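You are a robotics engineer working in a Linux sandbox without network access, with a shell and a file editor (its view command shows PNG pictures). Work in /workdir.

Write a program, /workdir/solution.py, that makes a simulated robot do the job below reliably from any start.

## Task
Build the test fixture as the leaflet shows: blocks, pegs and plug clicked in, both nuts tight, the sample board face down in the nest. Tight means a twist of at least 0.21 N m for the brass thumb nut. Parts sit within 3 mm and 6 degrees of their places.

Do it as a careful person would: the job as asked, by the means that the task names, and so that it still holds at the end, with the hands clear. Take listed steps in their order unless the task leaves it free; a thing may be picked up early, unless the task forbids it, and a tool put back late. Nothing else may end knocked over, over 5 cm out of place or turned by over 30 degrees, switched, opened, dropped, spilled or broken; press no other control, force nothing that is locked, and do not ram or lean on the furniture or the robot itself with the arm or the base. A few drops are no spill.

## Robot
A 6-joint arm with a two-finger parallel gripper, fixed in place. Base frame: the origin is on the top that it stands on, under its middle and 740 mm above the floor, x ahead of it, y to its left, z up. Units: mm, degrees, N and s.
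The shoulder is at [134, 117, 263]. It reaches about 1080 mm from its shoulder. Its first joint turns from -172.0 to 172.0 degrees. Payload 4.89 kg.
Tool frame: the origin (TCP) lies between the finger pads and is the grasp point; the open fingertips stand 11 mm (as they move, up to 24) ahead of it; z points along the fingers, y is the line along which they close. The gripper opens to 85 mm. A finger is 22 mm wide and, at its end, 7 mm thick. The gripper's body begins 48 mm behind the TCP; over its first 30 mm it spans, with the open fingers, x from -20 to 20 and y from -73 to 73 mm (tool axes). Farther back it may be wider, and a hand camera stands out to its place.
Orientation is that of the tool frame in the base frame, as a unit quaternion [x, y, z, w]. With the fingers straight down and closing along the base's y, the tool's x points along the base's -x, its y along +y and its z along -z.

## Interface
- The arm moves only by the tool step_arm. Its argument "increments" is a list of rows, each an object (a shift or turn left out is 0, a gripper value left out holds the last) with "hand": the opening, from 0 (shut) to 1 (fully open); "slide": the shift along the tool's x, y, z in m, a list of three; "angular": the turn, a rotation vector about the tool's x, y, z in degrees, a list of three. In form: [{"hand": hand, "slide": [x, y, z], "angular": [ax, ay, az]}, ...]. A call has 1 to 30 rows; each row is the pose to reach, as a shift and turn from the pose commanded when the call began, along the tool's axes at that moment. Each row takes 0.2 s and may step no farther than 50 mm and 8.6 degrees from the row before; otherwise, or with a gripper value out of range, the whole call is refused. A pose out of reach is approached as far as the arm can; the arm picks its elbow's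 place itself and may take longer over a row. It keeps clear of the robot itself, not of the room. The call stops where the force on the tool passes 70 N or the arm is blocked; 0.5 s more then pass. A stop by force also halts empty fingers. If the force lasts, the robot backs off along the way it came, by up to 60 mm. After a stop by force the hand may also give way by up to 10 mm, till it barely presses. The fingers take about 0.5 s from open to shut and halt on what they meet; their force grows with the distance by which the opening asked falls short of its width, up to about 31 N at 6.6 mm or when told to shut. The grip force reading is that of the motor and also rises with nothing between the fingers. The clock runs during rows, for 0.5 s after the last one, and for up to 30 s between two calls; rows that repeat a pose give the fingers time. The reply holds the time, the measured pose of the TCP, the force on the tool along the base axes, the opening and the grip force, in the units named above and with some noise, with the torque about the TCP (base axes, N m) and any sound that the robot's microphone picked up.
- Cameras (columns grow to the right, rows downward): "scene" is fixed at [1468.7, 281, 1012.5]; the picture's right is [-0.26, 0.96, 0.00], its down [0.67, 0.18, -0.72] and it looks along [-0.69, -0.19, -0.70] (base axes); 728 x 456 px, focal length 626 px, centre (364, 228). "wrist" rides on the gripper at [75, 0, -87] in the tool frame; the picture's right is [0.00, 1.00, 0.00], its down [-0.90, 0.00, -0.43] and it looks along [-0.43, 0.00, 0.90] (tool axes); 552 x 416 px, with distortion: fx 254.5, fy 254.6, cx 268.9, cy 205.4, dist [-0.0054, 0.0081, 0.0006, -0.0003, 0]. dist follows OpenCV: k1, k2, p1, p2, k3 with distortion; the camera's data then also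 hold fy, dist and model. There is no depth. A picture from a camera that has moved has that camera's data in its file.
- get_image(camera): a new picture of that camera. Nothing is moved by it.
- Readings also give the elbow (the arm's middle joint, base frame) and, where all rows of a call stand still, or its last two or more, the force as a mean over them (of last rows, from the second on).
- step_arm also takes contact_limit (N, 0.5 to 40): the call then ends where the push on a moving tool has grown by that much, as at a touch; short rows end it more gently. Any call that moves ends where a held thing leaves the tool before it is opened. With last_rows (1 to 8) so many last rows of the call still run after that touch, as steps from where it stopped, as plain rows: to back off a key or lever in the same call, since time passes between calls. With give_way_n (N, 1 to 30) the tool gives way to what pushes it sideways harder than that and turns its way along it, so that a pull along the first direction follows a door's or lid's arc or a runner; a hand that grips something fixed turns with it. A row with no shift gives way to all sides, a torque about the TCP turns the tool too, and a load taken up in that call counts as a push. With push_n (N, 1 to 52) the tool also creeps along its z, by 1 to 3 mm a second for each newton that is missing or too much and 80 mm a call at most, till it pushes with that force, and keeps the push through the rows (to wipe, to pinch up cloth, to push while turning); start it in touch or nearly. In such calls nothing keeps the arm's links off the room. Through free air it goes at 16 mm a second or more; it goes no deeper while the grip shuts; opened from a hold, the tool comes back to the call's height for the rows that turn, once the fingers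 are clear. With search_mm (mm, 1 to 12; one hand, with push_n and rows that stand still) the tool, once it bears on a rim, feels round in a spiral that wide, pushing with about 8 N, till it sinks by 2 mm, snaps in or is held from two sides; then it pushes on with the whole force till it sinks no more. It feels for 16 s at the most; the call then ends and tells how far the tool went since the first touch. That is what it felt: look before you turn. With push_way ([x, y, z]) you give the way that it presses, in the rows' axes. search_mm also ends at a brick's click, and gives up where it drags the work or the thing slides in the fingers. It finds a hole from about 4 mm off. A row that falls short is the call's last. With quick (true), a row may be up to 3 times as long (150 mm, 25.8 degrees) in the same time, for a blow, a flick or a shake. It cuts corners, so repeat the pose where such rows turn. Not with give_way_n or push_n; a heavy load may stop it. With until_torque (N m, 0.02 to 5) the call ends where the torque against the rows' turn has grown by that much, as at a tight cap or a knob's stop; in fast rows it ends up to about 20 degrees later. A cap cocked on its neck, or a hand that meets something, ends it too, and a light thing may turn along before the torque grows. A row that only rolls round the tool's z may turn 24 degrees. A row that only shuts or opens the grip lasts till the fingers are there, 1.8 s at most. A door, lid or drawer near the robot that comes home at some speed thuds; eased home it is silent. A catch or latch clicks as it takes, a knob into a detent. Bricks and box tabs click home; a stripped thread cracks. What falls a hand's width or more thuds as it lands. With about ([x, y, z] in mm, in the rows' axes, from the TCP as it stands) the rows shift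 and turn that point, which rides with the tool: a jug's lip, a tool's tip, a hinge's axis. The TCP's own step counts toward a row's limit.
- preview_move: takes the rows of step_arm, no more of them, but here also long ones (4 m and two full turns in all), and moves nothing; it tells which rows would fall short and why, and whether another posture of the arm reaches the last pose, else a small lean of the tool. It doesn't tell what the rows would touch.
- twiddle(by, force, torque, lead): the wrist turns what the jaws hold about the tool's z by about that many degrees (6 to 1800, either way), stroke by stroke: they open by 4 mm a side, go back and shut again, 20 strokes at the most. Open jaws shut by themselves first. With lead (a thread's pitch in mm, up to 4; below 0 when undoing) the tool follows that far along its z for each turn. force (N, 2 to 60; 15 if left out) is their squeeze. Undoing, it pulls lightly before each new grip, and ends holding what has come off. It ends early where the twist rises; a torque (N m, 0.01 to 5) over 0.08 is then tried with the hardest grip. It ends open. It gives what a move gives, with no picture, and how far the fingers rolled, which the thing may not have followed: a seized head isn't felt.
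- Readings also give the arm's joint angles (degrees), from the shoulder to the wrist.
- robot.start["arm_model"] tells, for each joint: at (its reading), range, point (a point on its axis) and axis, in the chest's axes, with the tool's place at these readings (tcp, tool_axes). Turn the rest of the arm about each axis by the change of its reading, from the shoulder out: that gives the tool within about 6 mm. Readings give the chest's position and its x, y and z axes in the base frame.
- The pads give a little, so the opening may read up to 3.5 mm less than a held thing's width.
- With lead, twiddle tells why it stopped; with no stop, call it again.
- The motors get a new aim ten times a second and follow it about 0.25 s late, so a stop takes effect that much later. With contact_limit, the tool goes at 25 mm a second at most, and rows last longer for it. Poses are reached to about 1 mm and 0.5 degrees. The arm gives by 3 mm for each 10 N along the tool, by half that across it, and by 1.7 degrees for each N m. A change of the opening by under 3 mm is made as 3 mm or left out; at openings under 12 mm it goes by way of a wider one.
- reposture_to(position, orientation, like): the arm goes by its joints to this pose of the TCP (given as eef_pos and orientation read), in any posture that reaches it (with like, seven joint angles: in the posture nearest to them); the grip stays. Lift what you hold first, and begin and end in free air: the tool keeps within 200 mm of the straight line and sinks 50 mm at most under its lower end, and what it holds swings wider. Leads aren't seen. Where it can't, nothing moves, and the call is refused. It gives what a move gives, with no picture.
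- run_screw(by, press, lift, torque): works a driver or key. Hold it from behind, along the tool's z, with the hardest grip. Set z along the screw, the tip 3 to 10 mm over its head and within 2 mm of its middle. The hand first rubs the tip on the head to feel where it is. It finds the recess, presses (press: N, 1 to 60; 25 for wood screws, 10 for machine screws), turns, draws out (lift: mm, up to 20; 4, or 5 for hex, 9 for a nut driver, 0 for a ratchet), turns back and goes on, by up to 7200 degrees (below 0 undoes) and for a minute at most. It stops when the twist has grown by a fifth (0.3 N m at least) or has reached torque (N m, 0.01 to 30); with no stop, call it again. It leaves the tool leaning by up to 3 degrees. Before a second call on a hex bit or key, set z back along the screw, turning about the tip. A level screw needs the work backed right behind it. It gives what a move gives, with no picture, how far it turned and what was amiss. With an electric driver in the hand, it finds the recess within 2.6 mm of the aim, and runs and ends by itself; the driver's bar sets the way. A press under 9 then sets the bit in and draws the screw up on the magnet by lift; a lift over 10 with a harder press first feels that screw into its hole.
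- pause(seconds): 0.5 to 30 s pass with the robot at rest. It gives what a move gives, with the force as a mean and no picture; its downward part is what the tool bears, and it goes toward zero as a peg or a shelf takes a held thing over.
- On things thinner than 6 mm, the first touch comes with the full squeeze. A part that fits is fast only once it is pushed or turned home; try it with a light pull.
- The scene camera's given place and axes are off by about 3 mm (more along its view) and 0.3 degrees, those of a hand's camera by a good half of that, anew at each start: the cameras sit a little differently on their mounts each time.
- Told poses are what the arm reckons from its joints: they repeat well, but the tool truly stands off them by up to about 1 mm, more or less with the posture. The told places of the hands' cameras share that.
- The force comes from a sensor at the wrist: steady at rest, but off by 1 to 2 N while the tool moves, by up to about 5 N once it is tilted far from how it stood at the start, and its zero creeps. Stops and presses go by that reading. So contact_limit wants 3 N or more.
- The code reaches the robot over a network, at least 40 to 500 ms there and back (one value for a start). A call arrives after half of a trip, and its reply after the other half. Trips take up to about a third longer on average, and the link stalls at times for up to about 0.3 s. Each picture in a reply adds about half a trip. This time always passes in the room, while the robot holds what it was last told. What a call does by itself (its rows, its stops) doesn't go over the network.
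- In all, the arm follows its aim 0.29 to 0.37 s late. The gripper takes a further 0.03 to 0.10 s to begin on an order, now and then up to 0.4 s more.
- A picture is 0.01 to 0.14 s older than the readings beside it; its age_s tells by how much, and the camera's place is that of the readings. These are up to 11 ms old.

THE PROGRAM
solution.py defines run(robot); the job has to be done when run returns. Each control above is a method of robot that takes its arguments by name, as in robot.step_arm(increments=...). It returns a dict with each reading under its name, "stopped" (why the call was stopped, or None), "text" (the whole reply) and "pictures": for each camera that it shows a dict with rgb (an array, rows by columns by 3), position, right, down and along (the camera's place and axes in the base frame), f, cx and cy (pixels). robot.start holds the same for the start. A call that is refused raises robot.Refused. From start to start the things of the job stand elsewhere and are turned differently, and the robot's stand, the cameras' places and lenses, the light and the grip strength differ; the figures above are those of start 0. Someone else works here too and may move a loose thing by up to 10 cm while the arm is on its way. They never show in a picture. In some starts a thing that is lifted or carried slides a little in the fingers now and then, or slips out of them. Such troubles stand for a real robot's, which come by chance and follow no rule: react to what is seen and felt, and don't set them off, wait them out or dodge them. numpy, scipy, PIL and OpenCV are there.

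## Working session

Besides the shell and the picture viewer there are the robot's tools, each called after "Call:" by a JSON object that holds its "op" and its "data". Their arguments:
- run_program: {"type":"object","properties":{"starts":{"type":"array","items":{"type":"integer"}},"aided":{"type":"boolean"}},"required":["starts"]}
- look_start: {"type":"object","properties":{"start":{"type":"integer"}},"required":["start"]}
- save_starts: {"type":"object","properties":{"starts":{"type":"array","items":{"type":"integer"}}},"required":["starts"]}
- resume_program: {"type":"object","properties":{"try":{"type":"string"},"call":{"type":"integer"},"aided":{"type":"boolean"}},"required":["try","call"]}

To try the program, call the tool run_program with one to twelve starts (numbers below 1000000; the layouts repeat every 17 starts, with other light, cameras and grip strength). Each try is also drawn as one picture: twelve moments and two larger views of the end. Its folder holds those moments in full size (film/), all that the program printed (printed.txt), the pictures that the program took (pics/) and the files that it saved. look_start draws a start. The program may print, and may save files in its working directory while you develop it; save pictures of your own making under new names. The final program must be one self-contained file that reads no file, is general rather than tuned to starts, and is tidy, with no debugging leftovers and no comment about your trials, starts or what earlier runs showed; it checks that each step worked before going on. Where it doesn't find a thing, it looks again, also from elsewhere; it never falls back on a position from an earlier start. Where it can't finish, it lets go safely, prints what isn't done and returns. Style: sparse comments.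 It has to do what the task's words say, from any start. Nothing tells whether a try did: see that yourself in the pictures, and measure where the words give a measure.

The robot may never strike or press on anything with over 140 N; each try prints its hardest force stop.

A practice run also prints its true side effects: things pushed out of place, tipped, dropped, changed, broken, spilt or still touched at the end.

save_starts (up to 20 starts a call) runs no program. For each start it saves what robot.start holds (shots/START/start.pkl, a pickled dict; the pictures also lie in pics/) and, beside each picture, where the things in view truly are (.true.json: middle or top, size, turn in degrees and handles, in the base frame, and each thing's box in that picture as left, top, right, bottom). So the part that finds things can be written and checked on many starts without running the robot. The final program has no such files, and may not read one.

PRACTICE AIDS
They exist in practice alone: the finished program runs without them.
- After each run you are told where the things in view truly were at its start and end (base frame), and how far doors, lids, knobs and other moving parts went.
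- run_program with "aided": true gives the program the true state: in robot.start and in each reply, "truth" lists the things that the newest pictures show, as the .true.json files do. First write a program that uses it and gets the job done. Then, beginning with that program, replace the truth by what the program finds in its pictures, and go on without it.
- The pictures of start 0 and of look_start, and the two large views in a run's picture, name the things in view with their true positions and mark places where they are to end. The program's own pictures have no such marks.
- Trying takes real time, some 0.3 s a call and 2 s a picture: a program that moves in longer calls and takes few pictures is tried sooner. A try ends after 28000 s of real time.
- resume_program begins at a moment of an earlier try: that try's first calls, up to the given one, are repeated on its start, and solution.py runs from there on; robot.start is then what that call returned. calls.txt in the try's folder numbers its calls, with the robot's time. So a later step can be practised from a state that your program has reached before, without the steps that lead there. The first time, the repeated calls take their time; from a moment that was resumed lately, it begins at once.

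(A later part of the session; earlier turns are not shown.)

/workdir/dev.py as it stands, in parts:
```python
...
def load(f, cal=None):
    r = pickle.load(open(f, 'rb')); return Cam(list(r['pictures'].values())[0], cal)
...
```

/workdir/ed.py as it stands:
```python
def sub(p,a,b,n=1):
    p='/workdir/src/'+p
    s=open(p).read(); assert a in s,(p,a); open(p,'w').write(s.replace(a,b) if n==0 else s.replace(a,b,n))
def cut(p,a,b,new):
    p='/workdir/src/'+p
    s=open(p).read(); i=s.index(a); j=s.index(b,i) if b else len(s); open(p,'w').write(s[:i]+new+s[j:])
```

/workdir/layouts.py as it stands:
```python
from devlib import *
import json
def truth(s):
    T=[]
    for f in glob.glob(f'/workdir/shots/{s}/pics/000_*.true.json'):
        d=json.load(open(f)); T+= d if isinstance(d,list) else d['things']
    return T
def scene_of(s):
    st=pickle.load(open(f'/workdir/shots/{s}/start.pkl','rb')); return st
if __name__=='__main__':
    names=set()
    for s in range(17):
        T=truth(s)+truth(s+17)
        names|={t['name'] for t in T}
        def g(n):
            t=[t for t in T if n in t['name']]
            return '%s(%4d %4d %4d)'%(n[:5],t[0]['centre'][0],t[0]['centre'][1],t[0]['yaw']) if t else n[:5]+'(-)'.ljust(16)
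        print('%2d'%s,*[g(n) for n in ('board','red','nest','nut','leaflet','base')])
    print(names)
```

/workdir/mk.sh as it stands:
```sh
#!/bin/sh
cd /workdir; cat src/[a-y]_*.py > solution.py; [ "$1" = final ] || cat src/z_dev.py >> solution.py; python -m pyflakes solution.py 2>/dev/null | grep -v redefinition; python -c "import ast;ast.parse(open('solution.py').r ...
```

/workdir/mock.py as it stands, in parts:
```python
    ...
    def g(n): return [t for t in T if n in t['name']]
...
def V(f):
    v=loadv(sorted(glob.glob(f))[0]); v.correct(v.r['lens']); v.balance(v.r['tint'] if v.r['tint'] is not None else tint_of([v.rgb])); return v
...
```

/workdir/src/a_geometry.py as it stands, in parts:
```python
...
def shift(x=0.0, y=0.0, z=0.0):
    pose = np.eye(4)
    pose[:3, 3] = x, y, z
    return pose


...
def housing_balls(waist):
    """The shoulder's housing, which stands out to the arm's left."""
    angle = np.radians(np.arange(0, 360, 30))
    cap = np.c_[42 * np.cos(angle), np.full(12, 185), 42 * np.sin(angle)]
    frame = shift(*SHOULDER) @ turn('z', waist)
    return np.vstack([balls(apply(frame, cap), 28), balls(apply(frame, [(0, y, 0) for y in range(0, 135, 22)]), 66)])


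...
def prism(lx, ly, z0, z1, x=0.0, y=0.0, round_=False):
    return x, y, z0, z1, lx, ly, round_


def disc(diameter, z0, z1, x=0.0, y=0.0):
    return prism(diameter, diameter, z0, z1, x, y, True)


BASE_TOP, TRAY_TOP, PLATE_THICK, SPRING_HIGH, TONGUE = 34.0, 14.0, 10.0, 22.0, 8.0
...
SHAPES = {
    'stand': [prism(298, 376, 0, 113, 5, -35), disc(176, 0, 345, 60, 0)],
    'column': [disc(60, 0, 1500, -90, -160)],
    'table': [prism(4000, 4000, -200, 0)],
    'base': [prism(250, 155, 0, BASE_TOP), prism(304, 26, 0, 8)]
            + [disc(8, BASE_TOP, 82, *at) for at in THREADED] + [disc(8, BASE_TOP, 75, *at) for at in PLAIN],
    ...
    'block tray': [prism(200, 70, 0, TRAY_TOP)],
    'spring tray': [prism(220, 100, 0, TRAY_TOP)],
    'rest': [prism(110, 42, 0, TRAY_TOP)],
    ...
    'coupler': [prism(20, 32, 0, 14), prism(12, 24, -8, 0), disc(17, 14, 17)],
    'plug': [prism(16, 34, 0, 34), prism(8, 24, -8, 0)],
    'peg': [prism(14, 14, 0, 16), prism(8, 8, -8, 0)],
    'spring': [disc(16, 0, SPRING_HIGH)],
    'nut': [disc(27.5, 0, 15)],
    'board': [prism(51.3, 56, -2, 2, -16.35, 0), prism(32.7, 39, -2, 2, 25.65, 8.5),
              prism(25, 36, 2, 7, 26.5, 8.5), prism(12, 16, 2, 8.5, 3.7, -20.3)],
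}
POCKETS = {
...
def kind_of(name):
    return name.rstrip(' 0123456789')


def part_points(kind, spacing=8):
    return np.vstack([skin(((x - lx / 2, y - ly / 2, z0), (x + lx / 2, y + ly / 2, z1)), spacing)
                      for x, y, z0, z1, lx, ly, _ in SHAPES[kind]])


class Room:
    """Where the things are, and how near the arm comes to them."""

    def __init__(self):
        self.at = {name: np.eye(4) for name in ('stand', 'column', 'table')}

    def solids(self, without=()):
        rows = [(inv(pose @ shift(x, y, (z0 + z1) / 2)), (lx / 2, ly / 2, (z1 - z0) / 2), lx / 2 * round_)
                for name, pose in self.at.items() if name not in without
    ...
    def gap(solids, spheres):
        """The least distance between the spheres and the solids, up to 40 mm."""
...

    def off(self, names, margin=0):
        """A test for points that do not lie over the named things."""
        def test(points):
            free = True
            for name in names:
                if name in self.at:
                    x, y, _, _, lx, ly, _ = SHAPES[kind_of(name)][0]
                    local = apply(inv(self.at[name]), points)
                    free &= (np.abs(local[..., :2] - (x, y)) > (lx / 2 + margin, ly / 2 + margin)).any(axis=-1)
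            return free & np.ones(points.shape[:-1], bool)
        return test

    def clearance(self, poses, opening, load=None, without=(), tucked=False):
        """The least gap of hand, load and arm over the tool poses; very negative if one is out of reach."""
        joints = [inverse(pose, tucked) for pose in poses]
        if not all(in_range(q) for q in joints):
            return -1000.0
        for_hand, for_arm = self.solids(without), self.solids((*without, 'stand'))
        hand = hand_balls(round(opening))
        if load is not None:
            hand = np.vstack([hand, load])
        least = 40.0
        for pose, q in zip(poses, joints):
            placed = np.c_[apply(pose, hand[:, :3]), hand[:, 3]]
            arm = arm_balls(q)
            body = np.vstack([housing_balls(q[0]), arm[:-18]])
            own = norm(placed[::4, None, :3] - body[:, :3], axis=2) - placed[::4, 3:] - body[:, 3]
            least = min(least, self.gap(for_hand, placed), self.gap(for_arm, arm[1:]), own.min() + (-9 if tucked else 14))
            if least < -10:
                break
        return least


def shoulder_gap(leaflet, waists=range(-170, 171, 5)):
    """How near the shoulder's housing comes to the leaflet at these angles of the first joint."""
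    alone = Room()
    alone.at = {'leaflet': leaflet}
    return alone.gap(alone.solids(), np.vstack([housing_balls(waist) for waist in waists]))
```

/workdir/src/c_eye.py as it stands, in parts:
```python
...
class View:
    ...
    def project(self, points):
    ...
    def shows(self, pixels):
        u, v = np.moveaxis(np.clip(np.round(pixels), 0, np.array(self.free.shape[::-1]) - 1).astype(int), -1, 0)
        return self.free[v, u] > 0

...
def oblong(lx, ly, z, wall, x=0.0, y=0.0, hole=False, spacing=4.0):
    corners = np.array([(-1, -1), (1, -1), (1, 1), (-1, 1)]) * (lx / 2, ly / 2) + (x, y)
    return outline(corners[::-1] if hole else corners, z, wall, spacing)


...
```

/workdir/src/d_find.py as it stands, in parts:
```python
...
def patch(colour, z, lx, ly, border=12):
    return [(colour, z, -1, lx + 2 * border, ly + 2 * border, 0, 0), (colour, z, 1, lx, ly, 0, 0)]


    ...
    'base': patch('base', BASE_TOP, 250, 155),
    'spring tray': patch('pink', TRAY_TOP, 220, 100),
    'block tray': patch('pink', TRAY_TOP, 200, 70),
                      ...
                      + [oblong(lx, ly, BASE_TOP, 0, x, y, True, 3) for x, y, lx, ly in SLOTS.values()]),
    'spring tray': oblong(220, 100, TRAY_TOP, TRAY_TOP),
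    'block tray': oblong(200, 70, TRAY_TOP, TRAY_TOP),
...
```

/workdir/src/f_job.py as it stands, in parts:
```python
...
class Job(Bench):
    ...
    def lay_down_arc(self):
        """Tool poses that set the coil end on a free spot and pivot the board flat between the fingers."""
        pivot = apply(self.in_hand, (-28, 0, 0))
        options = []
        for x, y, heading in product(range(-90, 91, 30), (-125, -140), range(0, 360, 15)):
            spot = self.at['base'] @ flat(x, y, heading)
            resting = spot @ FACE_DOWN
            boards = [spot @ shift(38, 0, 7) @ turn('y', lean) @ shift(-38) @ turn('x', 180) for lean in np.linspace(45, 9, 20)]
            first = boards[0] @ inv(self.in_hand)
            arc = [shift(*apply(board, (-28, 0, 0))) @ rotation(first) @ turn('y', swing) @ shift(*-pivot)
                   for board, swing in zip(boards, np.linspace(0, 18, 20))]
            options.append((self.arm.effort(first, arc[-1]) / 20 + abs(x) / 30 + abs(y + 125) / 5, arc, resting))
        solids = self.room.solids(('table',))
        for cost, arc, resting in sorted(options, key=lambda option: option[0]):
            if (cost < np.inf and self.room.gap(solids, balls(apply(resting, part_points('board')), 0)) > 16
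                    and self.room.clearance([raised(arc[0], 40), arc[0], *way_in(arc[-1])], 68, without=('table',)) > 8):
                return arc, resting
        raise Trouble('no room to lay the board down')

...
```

```bash
cd /workdir && cat mock.py devlib.py drops.py ed.py lg.sh held.py sheet.py t11.py; ls runs | tail -30; nproc
```

```text
from layouts import *
BASES=pickle.load(open('/workdir/bases.pkl','rb'))
def layout(s):
    T=truth(s)+truth(s+17); at={}
    def g(n): return [t for t in T if n in t['name']]
    def P(t,dy=0,z=0): return flat(t['centre'][0],t['centre'][1],t['yaw']+dy,z)
    right=s in (1,8,11)
    at['base']=flat(320,-462,90) if right else flat(465,83,45)
    at['board']=P(g('board')[0],90,16)
    at['plate']=P(g('nest')[0])
    r,y=g('red')[0],g('yellow')[0]; d=np.subtract(y['centre'],r['centre'])
    at['block tray']=flat(*r['centre'][:2],np.degrees(np.arctan2(d[1],d[0])))
    nuts=np.unique([t['centre'][:2] for t in g('nut')],axis=0); pegs=np.unique([t['centre'][:2] for t in g('peg')],axis=0); sp=np.unique([t['centre'][:2] for t in g('spring')],axis=0)
    yaw=g('nut')[0]['yaw']; m=nuts.mean(0); 
    best=None
    for a in (yaw,yaw+180):
        p=flat(*m,a)@shift(-82.5)
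        e=np.abs(apply(inv(p),np.c_[sp,np.zeros(len(sp))])[:,1]-25).mean()+abs(apply(inv(p),np.c_[sp,np.zeros(len(sp))])[:,0].mean()+25)/10
        if best is None or e<best[0]: best=(e,p)
    at['spring tray']=best[1]
    return at
class Fake:
    class Refused(Exception): pass
    def __init__(self,pose): self.pose=pose; self.o=85; self.start=self.reply(); self.rows=0
    def reply(self,text='',stopped=None):
        return dict(eef_pos=list(self.pose[:3,3]),orientation=list(Rotation.from_matrix(self.pose[:3,:3]).as_quat()),opening=self.o,wrist_force=[0,0,0],torque=[0,0,0],text=text,stopped=stopped)
def job_for(s,at=None):
    j=Job(Fake(shift(450,0,340)@DOWN)); at=at or layout(s)
    j.at['base']=at['base']
    for n in ('board','plate','block tray','spring tray'): j.move_to(n,at[n])
    return j
def job_from(f):
    r=pickle.load(open(sorted(glob.glob(f))[0],'rb')); j=Job(Fake(r['tool'])); j.at.clear(); j.at.update(r['at']); j.in_tray=r['in_tray']; j.lens_error,j.tint=r['lens'],r['tint']; j.arm.opening=r['opening']
    if r['held']: j.hold(r['held'],r['in_hand'])
    return j
def why(j,goal,o):
    A=j.arm; start=A.aim; cl=lambda p:j.room.clearance(p,o,A.load)
    print('ends',cl([start]),cl([goal]),inverse(start).round(),inverse(goal).round())
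    for lift in (0,50,90,140,200,280):
        level=min(start[2,3],goal[2,3])+lift
        first,last=(raised(e,max(0,level-e[2,3])) for e in (start,goal))
        q0,q1=inverse(first),inverse(last); ac=A.sweep(q0,q1,0)
        print(lift,'minz %.0f/%.0f'%(min(p[2,3] for p in ac),level),cl(ac),cl(straight(start,first,25,8)),cl(straight(last,goal,25,8)),q0.round(),q1.round())
def V(f):
    v=loadv(sorted(glob.glob(f))[0]); v.correct(v.r['lens']); v.balance(v.r['tint'] if v.r['tint'] is not None else tint_of([v.rgb])); return v
_outline=outline
def outline_n(c,z,w,n=8):
    rows=[]
    for a,b in zip(np.array(c,float),np.roll(c,-1,axis=0)):
        L=norm(b-a)
        for t in np.linspace(.12,.88,n): rows.append([*(a+t*(b-a)),z,*((b-a)/L),0,0,0,-w])
    return np.array(rows)
def Vs(f): return [V(g) for g in sorted(glob.glob(f))]
def crop(v,models,P,half=70,sc=3):
    u=(v.project(np.array(P)[None])[0]*sc).astype(int); im=draw(v,models,sc,False); h=half*sc
    im=cv2.copyMakeBorder(im,h,h,h,h,cv2.BORDER_CONSTANT); u=np.clip(u,0,(552*sc,416*sc)); return im[u[1]:u[1]+2*h,u[0]:u[0]+2*h]
import pickle, glob, sys, time, os
for f in sorted(os.path.basename(g)[:-3] for g in glob.glob('/workdir/src/[a-y]_*.py')):
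    if os.path.exists(f'/workdir/src/{f}.py'): exec(open(f'/workdir/src/{f}.py').read())
np.set_printoptions(suppress=True, precision=2, linewidth=170)
def loadv(f):
    r = pickle.load(open(f,'rb')); cam = list(r['pictures'])[0]
    v = View(r['pictures'][cam], r['tool'] if cam=='wrist' else None, r['opening']); v.truth = r.get('truth', []); v.r = r
    return v
def save(name, ims, cols=1):
    h = max(i.shape[0] for i in ims); w = max(i.shape[1] for i in ims)
    S = np.zeros(((len(ims) + cols - 1) // cols * h, cols * w, 3), np.uint8)
    for k, im in enumerate(ims): S[k // cols * h:k // cols * h + im.shape[0], k % cols * w:k % cols * w + im.shape[1]] = im
    cv2.imwrite(name, S[..., ::-1])
def draw(v, models, sc=1, mask=True):
    im = v.rgb.copy()
    if mask: im[v.free == 0, 2] = 120
    im = cv2.resize(im, None, fx=sc, fy=sc, interpolation=cv2.INTER_CUBIC)
    for m in models:
        for u in (v.project(m[:, :3]) + .5) * sc - .5:
            if abs(u).max() < 9000: cv2.circle(im, tuple(np.round(u).astype(int)), 1 if sc > 1 else 0, (255, 0, 0), -1)
    return im
from mock import *
TRUE={'red':'red probe','yellow':'yellow probe','blue':'blue probe','coupler':'coupler','plate':'nest plate','board':'sample board','spring':'green spring','peg':'guide peg','nut':'thumb nut','plug':'plug'}
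def cases(pat='runs/024_start*'):
    out=[]
    for d in sorted(glob.glob(pat)):
        fs=sorted(glob.glob(d+'/*.pkl')); groups={}
        for k,f in enumerate(fs):
            if 'drop_view' in f: groups.setdefault(f.split('_')[-1][:-4],[]).append(k)
        for name,ks in groups.items():
            R=[pickle.load(open(fs[k],'rb')) for k in ks]; full=R[0]['held']; kind=kind_of(full)
            before=[pickle.load(open(f,'rb')) for f in fs[max(0,ks[0]-3):ks[0]] if 'take' in f and name in f]
            if not before: continue
            old=[t for t in before[-1]['truth'] if TRUE[kind] in t['name']]; P=before[-1]['tool']@before[-1]['in_hand']
            keep=[t['centre'] for t in old if norm(np.array(t['centre'][:2])-P[:2,3])>9]
            new=[t for r in R for t in r['truth'] if TRUE[kind] in t['name'] and all(norm(np.subtract(t['centre'],c))>3 for c in keep) and norm(np.array(t['centre'][:2])-P[:2,3])<200]
            if new: out.append(dict(run=d,name=full,files=[fs[k] for k in ks],true=min(new,key=lambda t:norm(np.array(t['centre'][:2])-P[:2,3])),origin=P))
    return out
if __name__=='__main__':
    C=cases(); pickle.dump(C,open('cases.pkl','wb')); ims=[]
    C.sort(key=lambda c:kind_of(c['name']))
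    for c in C:
        t=c['true']; vs=[V(f) for f in c['files']]; vs=[v for v in vs if v.shows(v.project(np.array([t['centre']])))[0]] or vs
        im=crop(vs[0],[],t['centre'],42,2).copy(); cv2.putText(im,'%s %s t%d'%(c['run'][14:],c['name'][:3],t['tilt']),(2,12),0,.45,(255,0,0),1); ims.append(im)
    save('v/a.png',ims,11); print(len(C))
def sub(p,a,b,n=1):
    p='/workdir/src/'+p
    s=open(p).read(); assert a in s,(p,a); open(p,'w').write(s.replace(a,b) if n==0 else s.replace(a,b,n))
def cut(p,a,b,new):
    p='/workdir/src/'+p
    s=open(p).read(); i=s.index(a); j=s.index(b,i) if b else len(s); open(p,'w').write(s[:i]+new+s[j:])
#!/bin/sh
grep -v "^ *File\|^    [^ ]\|^     *[~^]*$" runs/$1/log.txt | sed 's/; the commanded pose now.*//; s/the force on the tool changed by as much as was asked/TOUCH/; s/contact_limit/cl/; s/<flip_board//; s/<board_to_edge//; s/<turn_board_over//; s/set_opening/so/; s/, /,/g; s/joints allow a turn[^]]*]//' | cut -c1-${2:-200}
import sys,re,glob,numpy as np
for d in sys.argv[1:]:
    L=open(d+'/log.txt').read().split('\n'); out=[]; first={}
    for i,l in enumerate(L):
        m=re.search(r'PIC (\d+)_(\w+?)_\w* HELD ([\w ]+) off\(tool\) \[(.*)\] tilt (\S+)/(\S+) yaw',l)
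        if m:
            o=np.array(m.group(4).split(),float); t=abs(float(m.group(5))-float(m.group(6)))
            if np.abs(o).max()>1.6 or t>1: out.append('%s %s %s %s tilt %s/%s'%(m.group(1),m.group(2)[:5],m.group(3),o.round(1),m.group(5),m.group(6)))
        if l.startswith('TROUBLE'):
            p=L[i-1].split(); out.append(l[8:70]+' @'+' '.join(p[:2])+' '+(re.search(r'stopped in row \d+',L[i-1]) or [''])[0]+' '+(re.search(r'heard.*',L[i-1]) or [''])[0][:40])
    print(d[5:]); print('   '+'\n   '.join(out))
import sys, cv2, numpy as np
# sheet.py out cols scale rot files...
out, cols, sc, rot = sys.argv[1], int(sys.argv[2]), float(sys.argv[3]), int(sys.argv[4])
ims = []
for f in sys.argv[5:]:
    crop = None
    if ':' in f:
        f, c = f.split(':'); crop = list(map(int, c.split(',')))
    import glob; f = sorted(glob.glob(f))[0]; im = cv2.imread(f)
    if crop: im = im[crop[1]:crop[3], crop[0]:crop[2]]
    if rot: im = im[::-1, ::-1]
    im = cv2.resize(im, None, fx=sc, fy=sc, interpolation=cv2.INTER_CUBIC if sc >= 1 else cv2.INTER_AREA)
    cv2.putText(im, f.split('/')[-1][:-4], (4, 14), 0, 0.45, (0, 0, 255), 1)
    ims.append(im)
h = max(i.shape[0] for i in ims); w = max(i.shape[1] for i in ims)
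rows = (len(ims) + cols - 1) // cols
S = np.zeros((rows * h, cols * w, 3), np.uint8)
for k, im in enumerate(ims):
    S[k // cols * h:k // cols * h + im.shape[0], k % cols * w:k % cols * w + im.shape[1]] = im
cv2.imwrite(out, S)
from mock import *
import multiprocessing as mp
def one(s):
    j=job_for(s); out=[]
    def go(name,grips,goals,above):
        t=time.time()
        try:
            G,goal,tucked=j.plan(name,grips,goals); w=G.width; hold=G.tool
            A=j.arm; msg=''
            def travel(g,o,tk):
                nonlocal msg
                if tk!=A.tucked:
                    now=inverse(A.aim,A.tucked); b=np.array([now[0],5,100,15,np.copysign(24,now[4]),now[5]/2])
                    if A.route(forward(b)[0],o) is None: msg+='!NOWAY-turn'
                    A.aim=forward(b*(1,1,1,1,-1,1))[0]; A.tucked=tk
                if A.route(g,o) is None: msg+='!NOWAY'
                A.aim=g
            tool=j.at[name]@hold; gp=j.clear(name,j.at[name],G,10,tucked); gg=j.clear(name,goal,G,6)
            travel(way_in(tool)[-1],w+12,tucked); j.hold(name,inv(hold)); A.aim=raised(tool,70)
            travel(raised(goal@hold,above),w,False); j.at[name]=goal; j.held=A.load=None; A.aim=way_in(goal@hold)[-1]
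            tilt=np.degrees(np.arccos(min(1,abs(hold[2,2]))))
            if msg or tucked or tilt>1 or min(gp,gg)<1.2 or name=='board': out.append('%s%s t%.0f g%.1f/%.1f%s'%(name+' w%d'%w,'T'*tucked,tilt,gp,gg,msg))
        except Trouble as e: out.append('!!'+str(e))
    edge=j.at['base']@flat(NEST_X,-65.5,90,BASE_TOP+2)
    go('board',resting_board_grips(),[raised(edge,7)],25)
    j.at['board']=j.at['base']@flat(0,-125,0,6)@turn('x',180)
    for name,step,place,*a in j.steps():
        k=kind_of(name); g=upright_grips(k)
        ways=[place@turn('z',y) for y in WAYS_ROUND.get(k,(0,) if k=='plate' else (0,180))]
        if k not in WAYS_ROUND and k!='plate': ways=[min(ways,key=lambda way:abs(wrap(yaw_of(way)-yaw_of(j.at[name]))))]
        go(name,g,ways,a[0]+15 if a else 30)
    return '%d: '%s+' | '.join(out)
if __name__=='__main__':
    t=time.time()
    for r in mp.Pool(2).imap(one,[int(a) for a in sys.argv[1:]] or range(17)): print(r)
    print(time.time()-t)
016_start1
016_start12
016_start13
016_start14
016_start15
016_start2
016_start3
016_start4
016_start5
016_start8
016_start9
017_start13
017_start5
019_start0
019_start5
020_start0
020_start5
021_start0
022_start0
022_start1
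022_start2
023_start0
023_start1
023_start3
023_start4
024_start13
024_start16
024_start6
024_start7
024_start8
2
```

```bash
cd /workdir && python - <<'E'
from ed import *
sub('a_geometry.py',"'spring tray': [prism(220, 100, 0, TRAY_TOP)],","'spring tray': [prism(220, 100, 0, 13)],")
sub('d_find.py',"patch('pink', TRAY_TOP, 220, 100)","patch('pink', 13, 220, 100)")
sub('d_find.py',"oblong(220, 100, TRAY_TOP, TRAY_TOP)","oblong(220, 100, 13, 13)")
E
./mk.sh; cat shots/0/*scene*.true.json 2>/dev/null | head -c 3500; ls shots/0 shots/0/pics
```

```text
shots/0:
pics
start.pkl

shots/0/pics:
000_scene.json
000_scene.png
000_scene.true.json
000_wrist.json
000_wrist.png
000_wrist.true.json
```

View /workdir/start0/pics/000_scene.png

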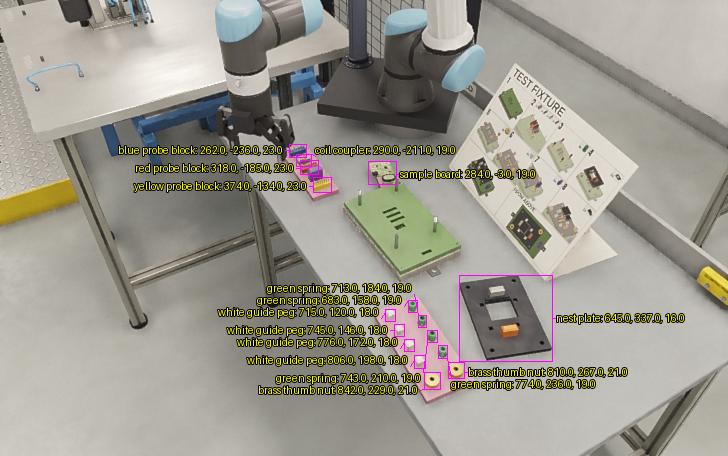

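Call:
{"op": "run_program", "data": {"starts": [0,1], "aided": true}}

```text
start 0: the program ran to its end; ended at 462 s after 186 calls; force stops 0; side effects: fx nest is still touched; picture: runs/025_start0/film.png
truly, at the start (base frame, mm): nest plate middle [645.0, 337.0, 16.0], turned 25.0 degrees; green spring middle [683.0, 158.0, 19.0], turned 41.0 degrees; green spring middle [713.0, 184.0, 19.0], turned 41.0 degrees; green spring middle [743.0, 210.0, 19.0], turned 41.0 degrees; green spring middle [774.0, 236.0, 19.0], turned 41.0 degrees; sample board middle [284.0, -3.0, 19.0], turned -61.0 degrees; red probe block middle [318.0, -185.0, 23.0], turned 43.0 degrees; yellow probe block middle [374.0, -134.0, 23.0], turned 43.0 degrees; blue probe block middle [262.0, -236.0, 23.0], turned 43.0 degrees; coil coupler middle [290.0, -211.0, 19.0], turned 43.0 degrees; brass thumb nut middle [842.0, 229.0, 21.0], turned 41.0 degrees; brass thumb nut middle [810.0, 267.0, 21.0], turned 41.0 degrees; white guide peg middle [715.0, 120.0, 18.0], turned 41.0 degrees; white guide peg middle [745.0, 146.0, 18.0], turned 41.0 degrees; white guide peg middle [776.0, 172.0, 18.0], turned 41.0 degrees; white guide peg middle [806.0, 198.0, 18.0], turned 41.0 degrees
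truly, at the end (base frame, mm): nest plate middle [452.0, 71.0, 114.0], turned 45.0 degrees; green spring middle [431.0, -22.0, 45.0], turned 45.0 degrees; green spring middle [360.0, 50.0, 45.0], turned 60.0 degrees; green spring middle [545.0, 91.0, 45.0], turned 45.0 degrees; green spring middle [474.0, 163.0, 45.0], turned 20.0 degrees; sample board middle [553.0, -13.0, 5.0], turned 164.0 degrees; red probe block middle [432.0, 50.0, 43.0], turned 45.0 degrees; yellow probe block middle [444.0, 62.0, 43.0], turned 45.0 degrees; blue probe block middle [456.0, 74.0, 43.0], turned 45.0 degrees; coil coupler middle [478.0, 85.0, 39.0], turned 45.0 degrees; brass thumb nut middle [842.0, 229.0, 21.0], turned 41.0 degrees; brass thumb nut middle [810.0, 267.0, 21.0], turned 41.0 degrees; white guide peg middle [715.0, 120.0, 18.0], turned 41.0 degrees; white guide peg middle [745.0, 146.0, 18.0], turned 41.0 degrees; white guide peg middle [776.0, 172.0, 18.0], turned 41.0 degrees; white guide peg middle [806.0, 198.0, 18.0], turned 41.0 degrees
<run_path>.Trouble: the plate did not go down over the posts

start 1: the program ran to its end; ended at 939 s after 427 calls; force stops 0; side effects: none; picture: runs/025_start1/film.png
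truly, at the start (base frame, mm): nest plate middle [286.0, -156.0, 16.0], turned 87.0 degrees; green spring middle [441.0, -330.0, 19.0], turned 92.0 degrees; green spring middle [440.0, -290.0, 19.0], turned 92.0 degrees; green spring middle [439.0, -250.0, 19.0], turned 92.0 degrees; green spring middle [438.0, -210.0, 19.0], turned 92.0 degrees; sample board middle [262.0, -733.0, 19.0], turned 4.0 degrees; red probe block middle [390.0, -760.0, 23.0], turned 113.0 degrees; yellow probe block middle [360.0, -690.0, 23.0], turned 113.0 degrees; blue probe block middle [420.0, -830.0, 23.0], turned 113.0 degrees; coil coupler middle [405.0, -795.0, 19.0], turned 113.0 degrees; brass thumb nut middle [486.0, -161.0, 21.0], turned 92.0 degrees; brass thumb nut middle [436.0, -163.0, 21.0], turned 92.0 degrees; white guide peg middle [491.0, -328.0, 18.0], turned 92.0 degrees; white guide peg middle [490.0, -288.0, 18.0], turned 92.0 degrees; white guide peg middle [489.0, -248.0, 18.0], turned 92.0 degrees; white guide peg middle [488.0, -208.0, 18.0], turned 92.0 degrees
truly, at the end (base frame, mm): nest plate middle [320.0, -480.0, 72.0], turned 90.0 degrees; green spring middle [371.0, -400.0, 45.0], turned 90.0 degrees; green spring middle [270.0, -399.0, 45.0], turned 90.0 degrees; sample board middle [321.0, -480.0, 71.0], turned 180.0 degrees; brass thumb nut middle [370.0, -560.0, 73.0], turned 62.0 degrees; brass thumb nut middle [270.0, -400.0, 73.0], turned 62.0 degrees; white guide peg middle [284.0, -510.0, 71.0], turned 90.0 degrees; white guide peg middle [356.0, -510.0, 71.0], turned 90.0 degrees; white guide peg middle [301.0, -450.0, 71.0], turned 90.0 degrees; white guide peg middle [356.0, -450.0, 71.0], turned 90.0 degrees; coding plug middle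 [320.0, -356.0, 47.0], turned 90.0 degrees; leaflet middle [86.0, -538.0, 133.0], turned 97.0 degrees; spring holder middle [464.0, -244.0, 7.0], turned 92.0 degrees; sample rest middle [262.0, -733.0, 7.0], turned 94.0 degrees; probe block holder middle [390.0, -760.0, 7.0], turned 113.0 degrees
```

```bash
cd /workdir && python held.py runs/025_*; ./lg.sh 025_start0 220 | tail -32
```

```text
025_start0
   013 check board [ 1.4 -1.6  0.3] tilt 135/135
   036 take spring 4 [-4.1 -1.  -0. ] tilt 0/0
   037 check spring 4 [-4.6 -0.8 -0.4] tilt 0/0
   040 check plate [0.9 0.4 5. ] tilt 1/0
   041 check plate [0.8 0.4 3.1] tilt 1/0
   ('the plate did not go down over the posts',) thread_on @186 t462  
025_start1
   011 take board [ 0.2 -0.4  1.7] tilt 0/0
   063 take board [-1.1  0.1 -1.8] tilt 175/175
   064 check board [-0.5 -0.  -1.9] tilt 175/175
159 t392 take<fetch<thread_on 2  [598.8,316.1,71.1] F [0.0,-0.7,-0.6] tq [0.11,0.01,0.0] o 25.2 g 0.0 
160 t394 settle<take<fetch<thread_on 4 {'cl': 8} [598.8,315.8,39.8] F [0.0,-0.8,-0.9] tq [0.12,0.0,0.02] o 25.2 g 0.1 
161 t396 grasp<take<fetch<thread_on 3  [599.0,315.8,40.0] F [-0.7,-0.7,0.8] tq [-0.04,0.25,-0.02] o 12.8 g 30.5 
162 PIC 039_take_plate HELD plate off(tool) [-0.47  0.16 -0.2 ] tilt 0/0 yaw 25.0/25
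163 t399 fetch<thread_on 9  [599.2,315.8,109.3] F [0.2,-0.2,-4.7] tq [-0.03,0.18,-0.01] o 12.8 g 30.7 
164 t404 travel<carry<thread_on 16  [416.2,35.9,141.2] F [0.3,0.6,-4.6] tq [-0.18,0.19,0.01] o 12.8 g 30.8 
165 PIC 040_check_hold_plate HELD plate off(tool) [0.89 0.43 4.97] tilt 1/0 yaw 45.0/45
166 t406 settle<lower<thread_on 3 {'cl': 8} [416.2,36.1,126.8] F [1.1,0.7,-3.3] tq [0.04,0.05,-0.06] o 12.8 g 30.8 
167 t408 settle<lower<thread_on 2  [416.7,35.5,125.7] F [2.0,2.4,-3.4] tq [0.05,0.15,-0.02] o 12.8 g 30.6 
168 t410 lower<thread_on 9 {'cl': 8} [416.5,35.4,99.9] F [0.9,0.2,-3.8] tq [0.06,0.04,0.03] o 12.8 g 31.2 stopped in row 9: TOUCH
169 t415 push<lower<thread_on 3 {'push_n': 8,'search_mm': 2} [416.6,37.0,99.8] F [0.7,-1.1,-3.4] tq [0.01,0.03,0.01] o 12.8 g 30.8 the tool went since the first touch: [-0.1,1.6,-0.1]; stopped in row 3: it sank and bears
170 t416 lower<thread_on 2 {'cl': 8} [416.6,36.9,99.8] F [0.7,-0.3,-3.6] tq [0.04,0.12,-0.02] o 12.8 g 31.0 stopped in row 2: TOUCH
171 t422 push<lower<thread_on 3 {'push_n': 8,'search_mm': 3} [417.0,35.3,99.8] F [0.8,1.0,-3.3] tq [-0.08,0.08,-0.02] o 12.8 g 30.9 the tool went since the first touch: [0.3,-1.4,-0.1]; stopped in row 3: it sank and bear
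172 t424 lower<thread_on 2 {'cl': 8} [417.0,35.3,99.8] F [0.8,0.0,-3.6] tq [0.01,0.09,0.0] o 12.8 g 30.6 stopped in row 2: TOUCH
173 t428 push<lower<thread_on 3 {'push_n': 8,'search_mm': 5} [416.5,36.9,99.5] F [1.3,-1.4,-4.0] tq [0.0,0.1,0.09] o 13.2 g 30.7 the tool went since the first touch: [-0.6,1.4,0.0]; stopped in row 3: it sank and bears ag
174 t430 lower<thread_on 2 {'cl': 8} [416.5,36.9,99.5] F [0.8,-0.4,-3.4] tq [-0.01,0.05,-0.01] o 12.8 g 31.3 stopped in row 2: TOUCH
175 t432 lower<thread_on 9  [415.9,36.4,141.1] F [0.7,0.2,-5.0] tq [-0.12,0.22,0.0] o 12.8 g 30.8 
176 t434 travel<carry<thread_on 4  [416.2,35.6,141.0] F [-0.1,0.4,-5.0] tq [-0.17,0.11,0.0] o 12.8 g 30.8 
177 PIC 041_check_hold_plate HELD plate off(tool) [0.82 0.41 3.09] tilt 1/0 yaw 45.0/45
178 t437 settle<lower<thread_on 3 {'cl': 8} [415.9,35.5,126.4] F [0.5,0.4,-3.9] tq [-0.15,0.2,0.03] o 12.8 g 31.2 
179 t440 lower<thread_on 9 {'cl': 8} [416.8,35.7,99.9] F [0.8,0.1,-3.2] tq [-0.02,0.09,0.03] o 12.8 g 30.2 stopped in row 9: TOUCH
180 t444 push<lower<thread_on 3 {'push_n': 8,'search_mm': 2} [416.4,37.0,99.6] F [1.1,-1.1,-3.6] tq [-0.01,0.18,-0.04] o 12.8 g 31.2 the tool went since the first touch: [0.0,1.4,0.0]; stopped in row 3: it sank and bears
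181 t446 lower<thread_on 2 {'cl': 8} [416.5,37.0,99.5] F [1.3,0.0,-3.3] tq [-0.02,0.21,0.02] o 12.8 g 30.6 stopped in row 2: TOUCH
182 t451 push<lower<thread_on 3 {'push_n': 8,'search_mm': 3} [417.0,35.5,99.4] F [0.9,0.7,-4.0] tq [-0.06,0.09,-0.06] o 12.8 g 30.9 the tool went since the first touch: [0.2,-1.4,-0.1]; stopped in row 3: it sank and bear
183 t453 lower<thread_on 2 {'cl': 8} [417.0,35.6,99.4] F [0.4,-0.2,-3.9] tq [0.02,0.09,-0.01] o 12.8 g 30.2 stopped in row 2: TOUCH
184 t458 push<lower<thread_on 3 {'push_n': 8,'search_mm': 5} [416.6,37.1,99.1] F [1.3,-1.5,-3.9] tq [0.07,0.0,0.02] o 12.8 g 30.5 the tool went since the first touch: [-0.5,1.4,0.0]; stopped in row 3: it sank and bears a
185 t459 lower<thread_on 2 {'cl': 8} [416.6,37.1,99.2] F [0.2,-0.1,-3.4] tq [0.04,-0.01,-0.02] o 12.8 g 30.7 stopped in row 2: TOUCH
186 t462 lower<thread_on 9  [416.5,36.5,140.9] F [0.3,0.1,-5.2] tq [-0.15,0.16,-0.02] o 12.8 g 31.4 
TROUBLE ('the plate did not go down over the posts',) thread_on
Traceback (most recent call last):
<run_path>.Trouble: the plate did not go down over the posts
```

View /workdir/runs/025_start1/film.png

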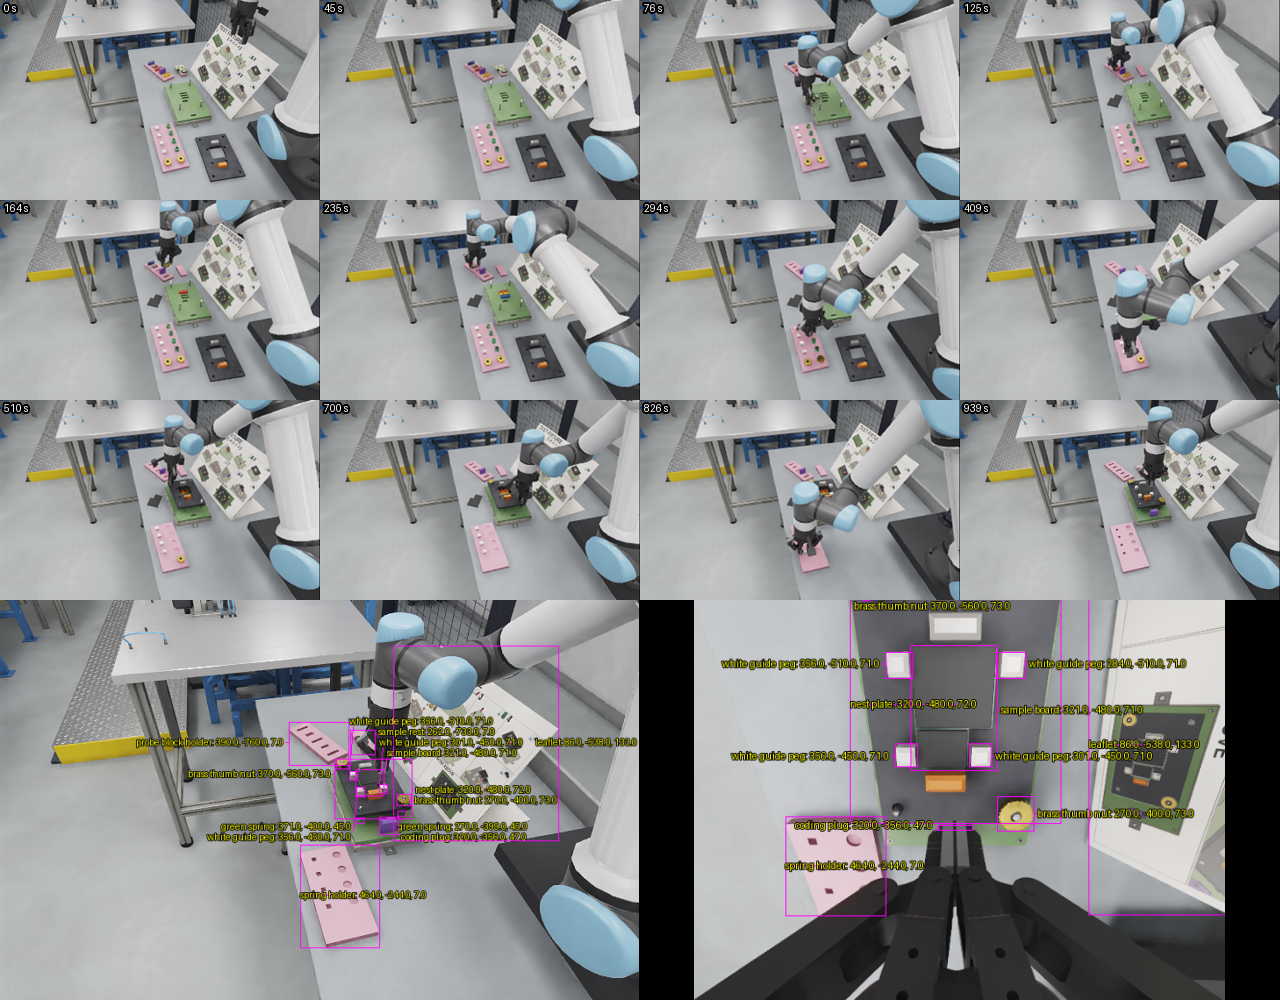

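```bash
cd /workdir && python drops.py && cat src/ex15.py && python - <<'E'
import pickle
C=pickle.load(open('cases.pkl','rb'))
print(C[0]['true'], C[0]['files'])
E
```

```text
46

def _run(robot):
    j = Job(robot); rng = np.random.default_rng(int(abs(robot.start['eef_pos'][0] * 1000 + robot.start['pictures']['scene']['position'][0] * 10)))
    far = j.first_look()
    if shoulder_gap(j.at['leaflet']) < 3:
        j.move_leaflet(j.at['leaflet'], 18)
    j.find_things(j.measure_base(far), ('spring tray', 'block tray', 'plate', 'board'))
    for name in ['blue', 'red', 'yellow', 'coupler', 'plug', 'spring 1', 'spring 3', 'peg 1', 'peg 3', 'nut 1', 'peg 4', 'spring 4', 'nut 2', 'peg 2', 'board']:
        try:
            place = j.at[name]
            grips = resting_board_grips() if name == 'board' else upright_grips(kind_of(name))
            j.fetch(name, grips, [j.at['base'] @ flat(0, 0, y, 150) for y in (0, 90)])
            j.arm.line(raised(j.arm.aim, -15) @ nudge([*rng.uniform(-4, 4, 2), 0, *rng.uniform(-9, 9, 3)]), rest=1)
            j.held = j.arm.load = None
            j.arm.set_opening(j.arm.opening + 5)
        except Trouble:
            j.held = j.arm.load = None
            j.arm.line(raised(j.arm.aim, 50), opening=60)
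        j.at.pop(name, None); j.in_tray.pop(name, None)
        got = 0
        for heading in (90, 0, 180, -90, 45, -45, 135, -135):
            if got < 3 and j.viewpoint(place[:3, 3], 210, (heading,), (0, 10, 20)) is not None:
                j.arm.travel(j.viewpoint(place[:3, 3], 210, (heading,), (0, 10, 20)), 0); j.held = name; j.in_hand = np.eye(4); drop_view(j); j.held = None; got += 1
def drop_view(j):
    j.snap()
{'name': 'blue probe block', 'centre': [313.0, -299.0, 27.0], 'size': [12.0, 44.0, 34.0], 'yaw': -137.0, 'tilt': 96, 'foot_top_z': [13.0, 42.0]} ['runs/024_start13/012_drop_view_blue.pkl', 'runs/024_start13/013_drop_view_blue.pkl', 'runs/024_start13/014_drop_view_blue.pkl']
```

View /workdir/v/a.png

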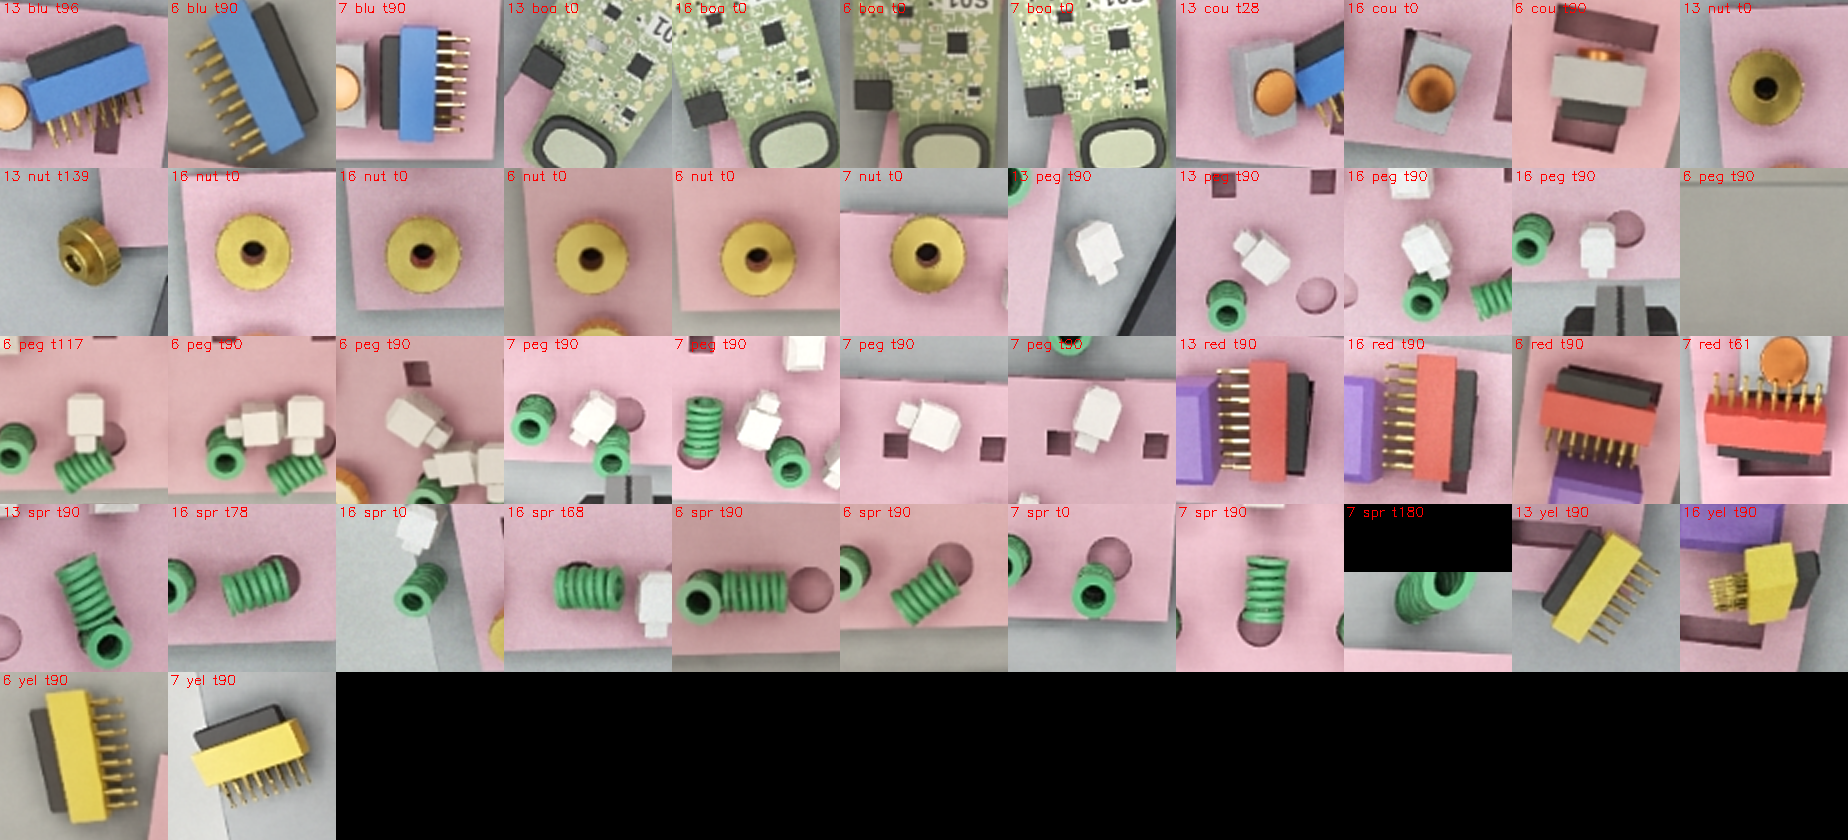

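```bash
cd /workdir && python - <<'E'
from ed import *
# geometry: finer shapes, shared distance function
sub('a_geometry.py',"""    'plug': [prism(16, 34, 0, 34), prism(8, 24, -8, 0)],
    'peg': [prism(14, 14, 0, 16), prism(8, 8, -8, 0)],
    'spring': [disc(16, 0, SPRING_HIGH)],
    'nut': [disc(27.5, 0, 15)],
    'board': [prism(51.3, 56, -2, 2, -16.35, 0), prism(32.7, 39, -2, 2, 25.65, 8.5),
              prism(25, 36, 2, 7, 26.5, 8.5), prism(12, 16, 2, 8.5, 3.7, -20.3)],
""","""    'plug': [prism(16, 34, 0, 31), prism(8, 24, -8, 0), prism(12, 30, 31, 34)],
    'peg': [prism(14, 14, 0, 13), prism(8, 8, -8, 0), prism(11, 11, 13, 16)],
    'spring': [disc(16, 0, SPRING_HIGH)],
    'nut': [disc(27.5, 5, 15), disc(15, 0, 5)],
    'board': [prism(51.3, 56, -2, 2, -16.35, 0), prism(32.7, 39, -2, 2, 25.65, 8.5),
              prism(25, 36, 2, 7, 26.5, 8.5), prism(12, 16, 2, 8.5, 3.7, -20.3)],
""")
cut('a_geometry.py',"class Room:","    def off(self",'''def middle_of(kind):
    points = part_points(kind)
    return (points.min(axis=0) + points.max(axis=0)) / 2


def solids_of(things):
    """The prisms of things given as {name: pose}: their inverse poses, half sizes and corner radii."""
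    rows = [(inv(pose @ shift(x, y, (z0 + z1) / 2)), (lx / 2, ly / 2, (z1 - z0) / 2), lx / 2 * round_)
            for name, pose in things.items() for x, y, z0, z1, lx, ly, round_ in SHAPES[kind_of(name)]]
    return [np.array(column) for column in zip(*rows)]


def distances(points, frames, half, corner):
    """The signed distance of each point from each solid."""
    out = np.abs(points @ frames[:, :3, :3].transpose(0, 2, 1) + frames[:, None, :3, 3]) - half[:, None]
    side, top = out[..., :2] + corner[:, None, None], out[..., 2]
    side = norm(np.maximum(side, 0), axis=2) + np.minimum(side.max(axis=2), 0) - corner[:, None]
    return np.hypot(np.maximum(side, 0), np.maximum(top, 0)) + np.minimum(np.maximum(side, top), 0)


def least_gap(solids, spheres):
    """The least distance between the spheres and the solids, up to 40 mm."""
    middle = spheres[:, :3].mean(axis=0)
    reach = (norm(spheres[:, :3] - middle, axis=1) + spheres[:, 3]).max()
    near = distances(middle[None], *solids)[:, 0] < reach + 40
    if not near.any():
        return 40.0
    return min(40.0, (distances(spheres[:, :3], *(column[near] for column in solids)) - spheres[:, 3]).min())


class Room:
    """Where the things are, and how near the arm comes to them."""

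    def __init__(self):
        self.at = {name: np.eye(4) for name in ('stand', 'column', 'table')}

    def solids(self, without=()):
        return solids_of({name: pose for name, pose in self.at.items() if name not in without})

''')
sub('a_geometry.py','self.gap(','least_gap(',0)
cut('a_geometry.py',"    alone = Room()",None,"    return least_gap(solids_of({'leaflet': leaflet}), np.vstack([housing_balls(waist) for waist in waists]))\n")
sub('f_job.py','self.room.gap(','least_gap(',0)
E
cat > t12.py <<'E'
from mock import *
C=pickle.load(open('cases.pkl','rb'))
# colour statistics of pale parts
for c in C:
    if kind_of(c['name']) in('peg','coupler'):
        t=c['true']; out=[]
        for f in c['files']:
            v=V(f); u=v.project(np.array([t['centre']]))
            if v.shows(u)[0]:
                x,y=u[0].round().astype(int); g=cv2.medianBlur(v.rgb,61)[y,x]/v.r['tint']
                p=v.hsv[y-4:y+5,x-4:x+5].reshape(-1,3)
                out.append('s%.2f v%.2f-%.2f g%.2f'%(np.median(p[:,1]),*np.percentile(p[:,2],[10,90]),g.mean()))
        print(c['run'][-7:],c['name'],int(t['centre'][2]),out)
E
python t12.py
```

```text
start13 coupler 24 ['s0.57 v0.71-1.28 g0.94', 's0.63 v1.12-1.23 g0.94', 's0.54 v0.64-1.08 g0.86']
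start13 peg 3 7 ['s0.05 v1.32-1.33 g0.97', 's0.05 v1.34-1.37 g0.99']
start13 peg 4 20 ['s0.05 v1.22-1.29 g1.05', 's0.05 v1.29-1.31 g1.07', 's0.05 v1.24-1.28 g1.05']
start16 coupler 27 ['s0.73 v0.60-0.96 g0.89', 's0.67 v1.06-1.16 g0.93', 's0.72 v0.66-1.11 g0.90']
start16 peg 1 20 ['s0.02 v1.27-1.29 g1.01', 's0.03 v1.35-1.36 g1.11', 's0.02 v1.28-1.29 g1.00']
start16 peg 3 20 ['s0.02 v1.24-1.26 g0.99', 's0.02 v1.31-1.33 g1.07', 's0.02 v1.29-1.31 g1.05']
_start6 coupler 24 ['s0.01 v1.13-1.14 g0.98', 's0.01 v0.37-1.04 g0.94', 's0.01 v1.02-1.03 g0.87']
_start6 peg 1 -733 ['s0.01 v0.98-0.99 g0.97', 's0.01 v1.00-1.04 g1.06', 's0.01 v0.94-0.97 g0.99']
_start6 peg 3 23 ['s0.03 v1.36-1.36 g1.10', 's0.03 v1.36-1.37 g1.11', 's0.03 v1.27-1.28 g1.04']
_start6 peg 4 20 ['s0.03 v1.30-1.38 g1.11', 's0.02 v1.30-1.31 g1.06', 's0.03 v1.16-1.33 g1.05']
_start6 peg 2 20 ['s0.03 v1.21-1.30 g1.05', 's0.03 v1.09-1.35 g1.04', 's0.03 v1.39-1.40 g1.14']
_start7 peg 1 20 ['s0.04 v1.26-1.27 g1.00', 's0.02 v1.26-1.27 g1.03', 's0.03 v1.26-1.27 g1.00']
_start7 peg 3 20 ['s0.03 v1.23-1.27 g0.96', 's0.02 v1.26-1.27 g1.02', 's0.04 v1.26-1.27 g0.96']
_start7 peg 4 20 ['s0.05 v1.22-1.25 g1.00', 's0.05 v1.21-1.22 g0.97', 's0.03 v1.19-1.27 g1.03']
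_start7 peg 2 20 ['s0.05 v1.18-1.19 g0.95', 's0.05 v1.25-1.26 g1.00', 's0.05 v1.18-1.22 g0.97']
```

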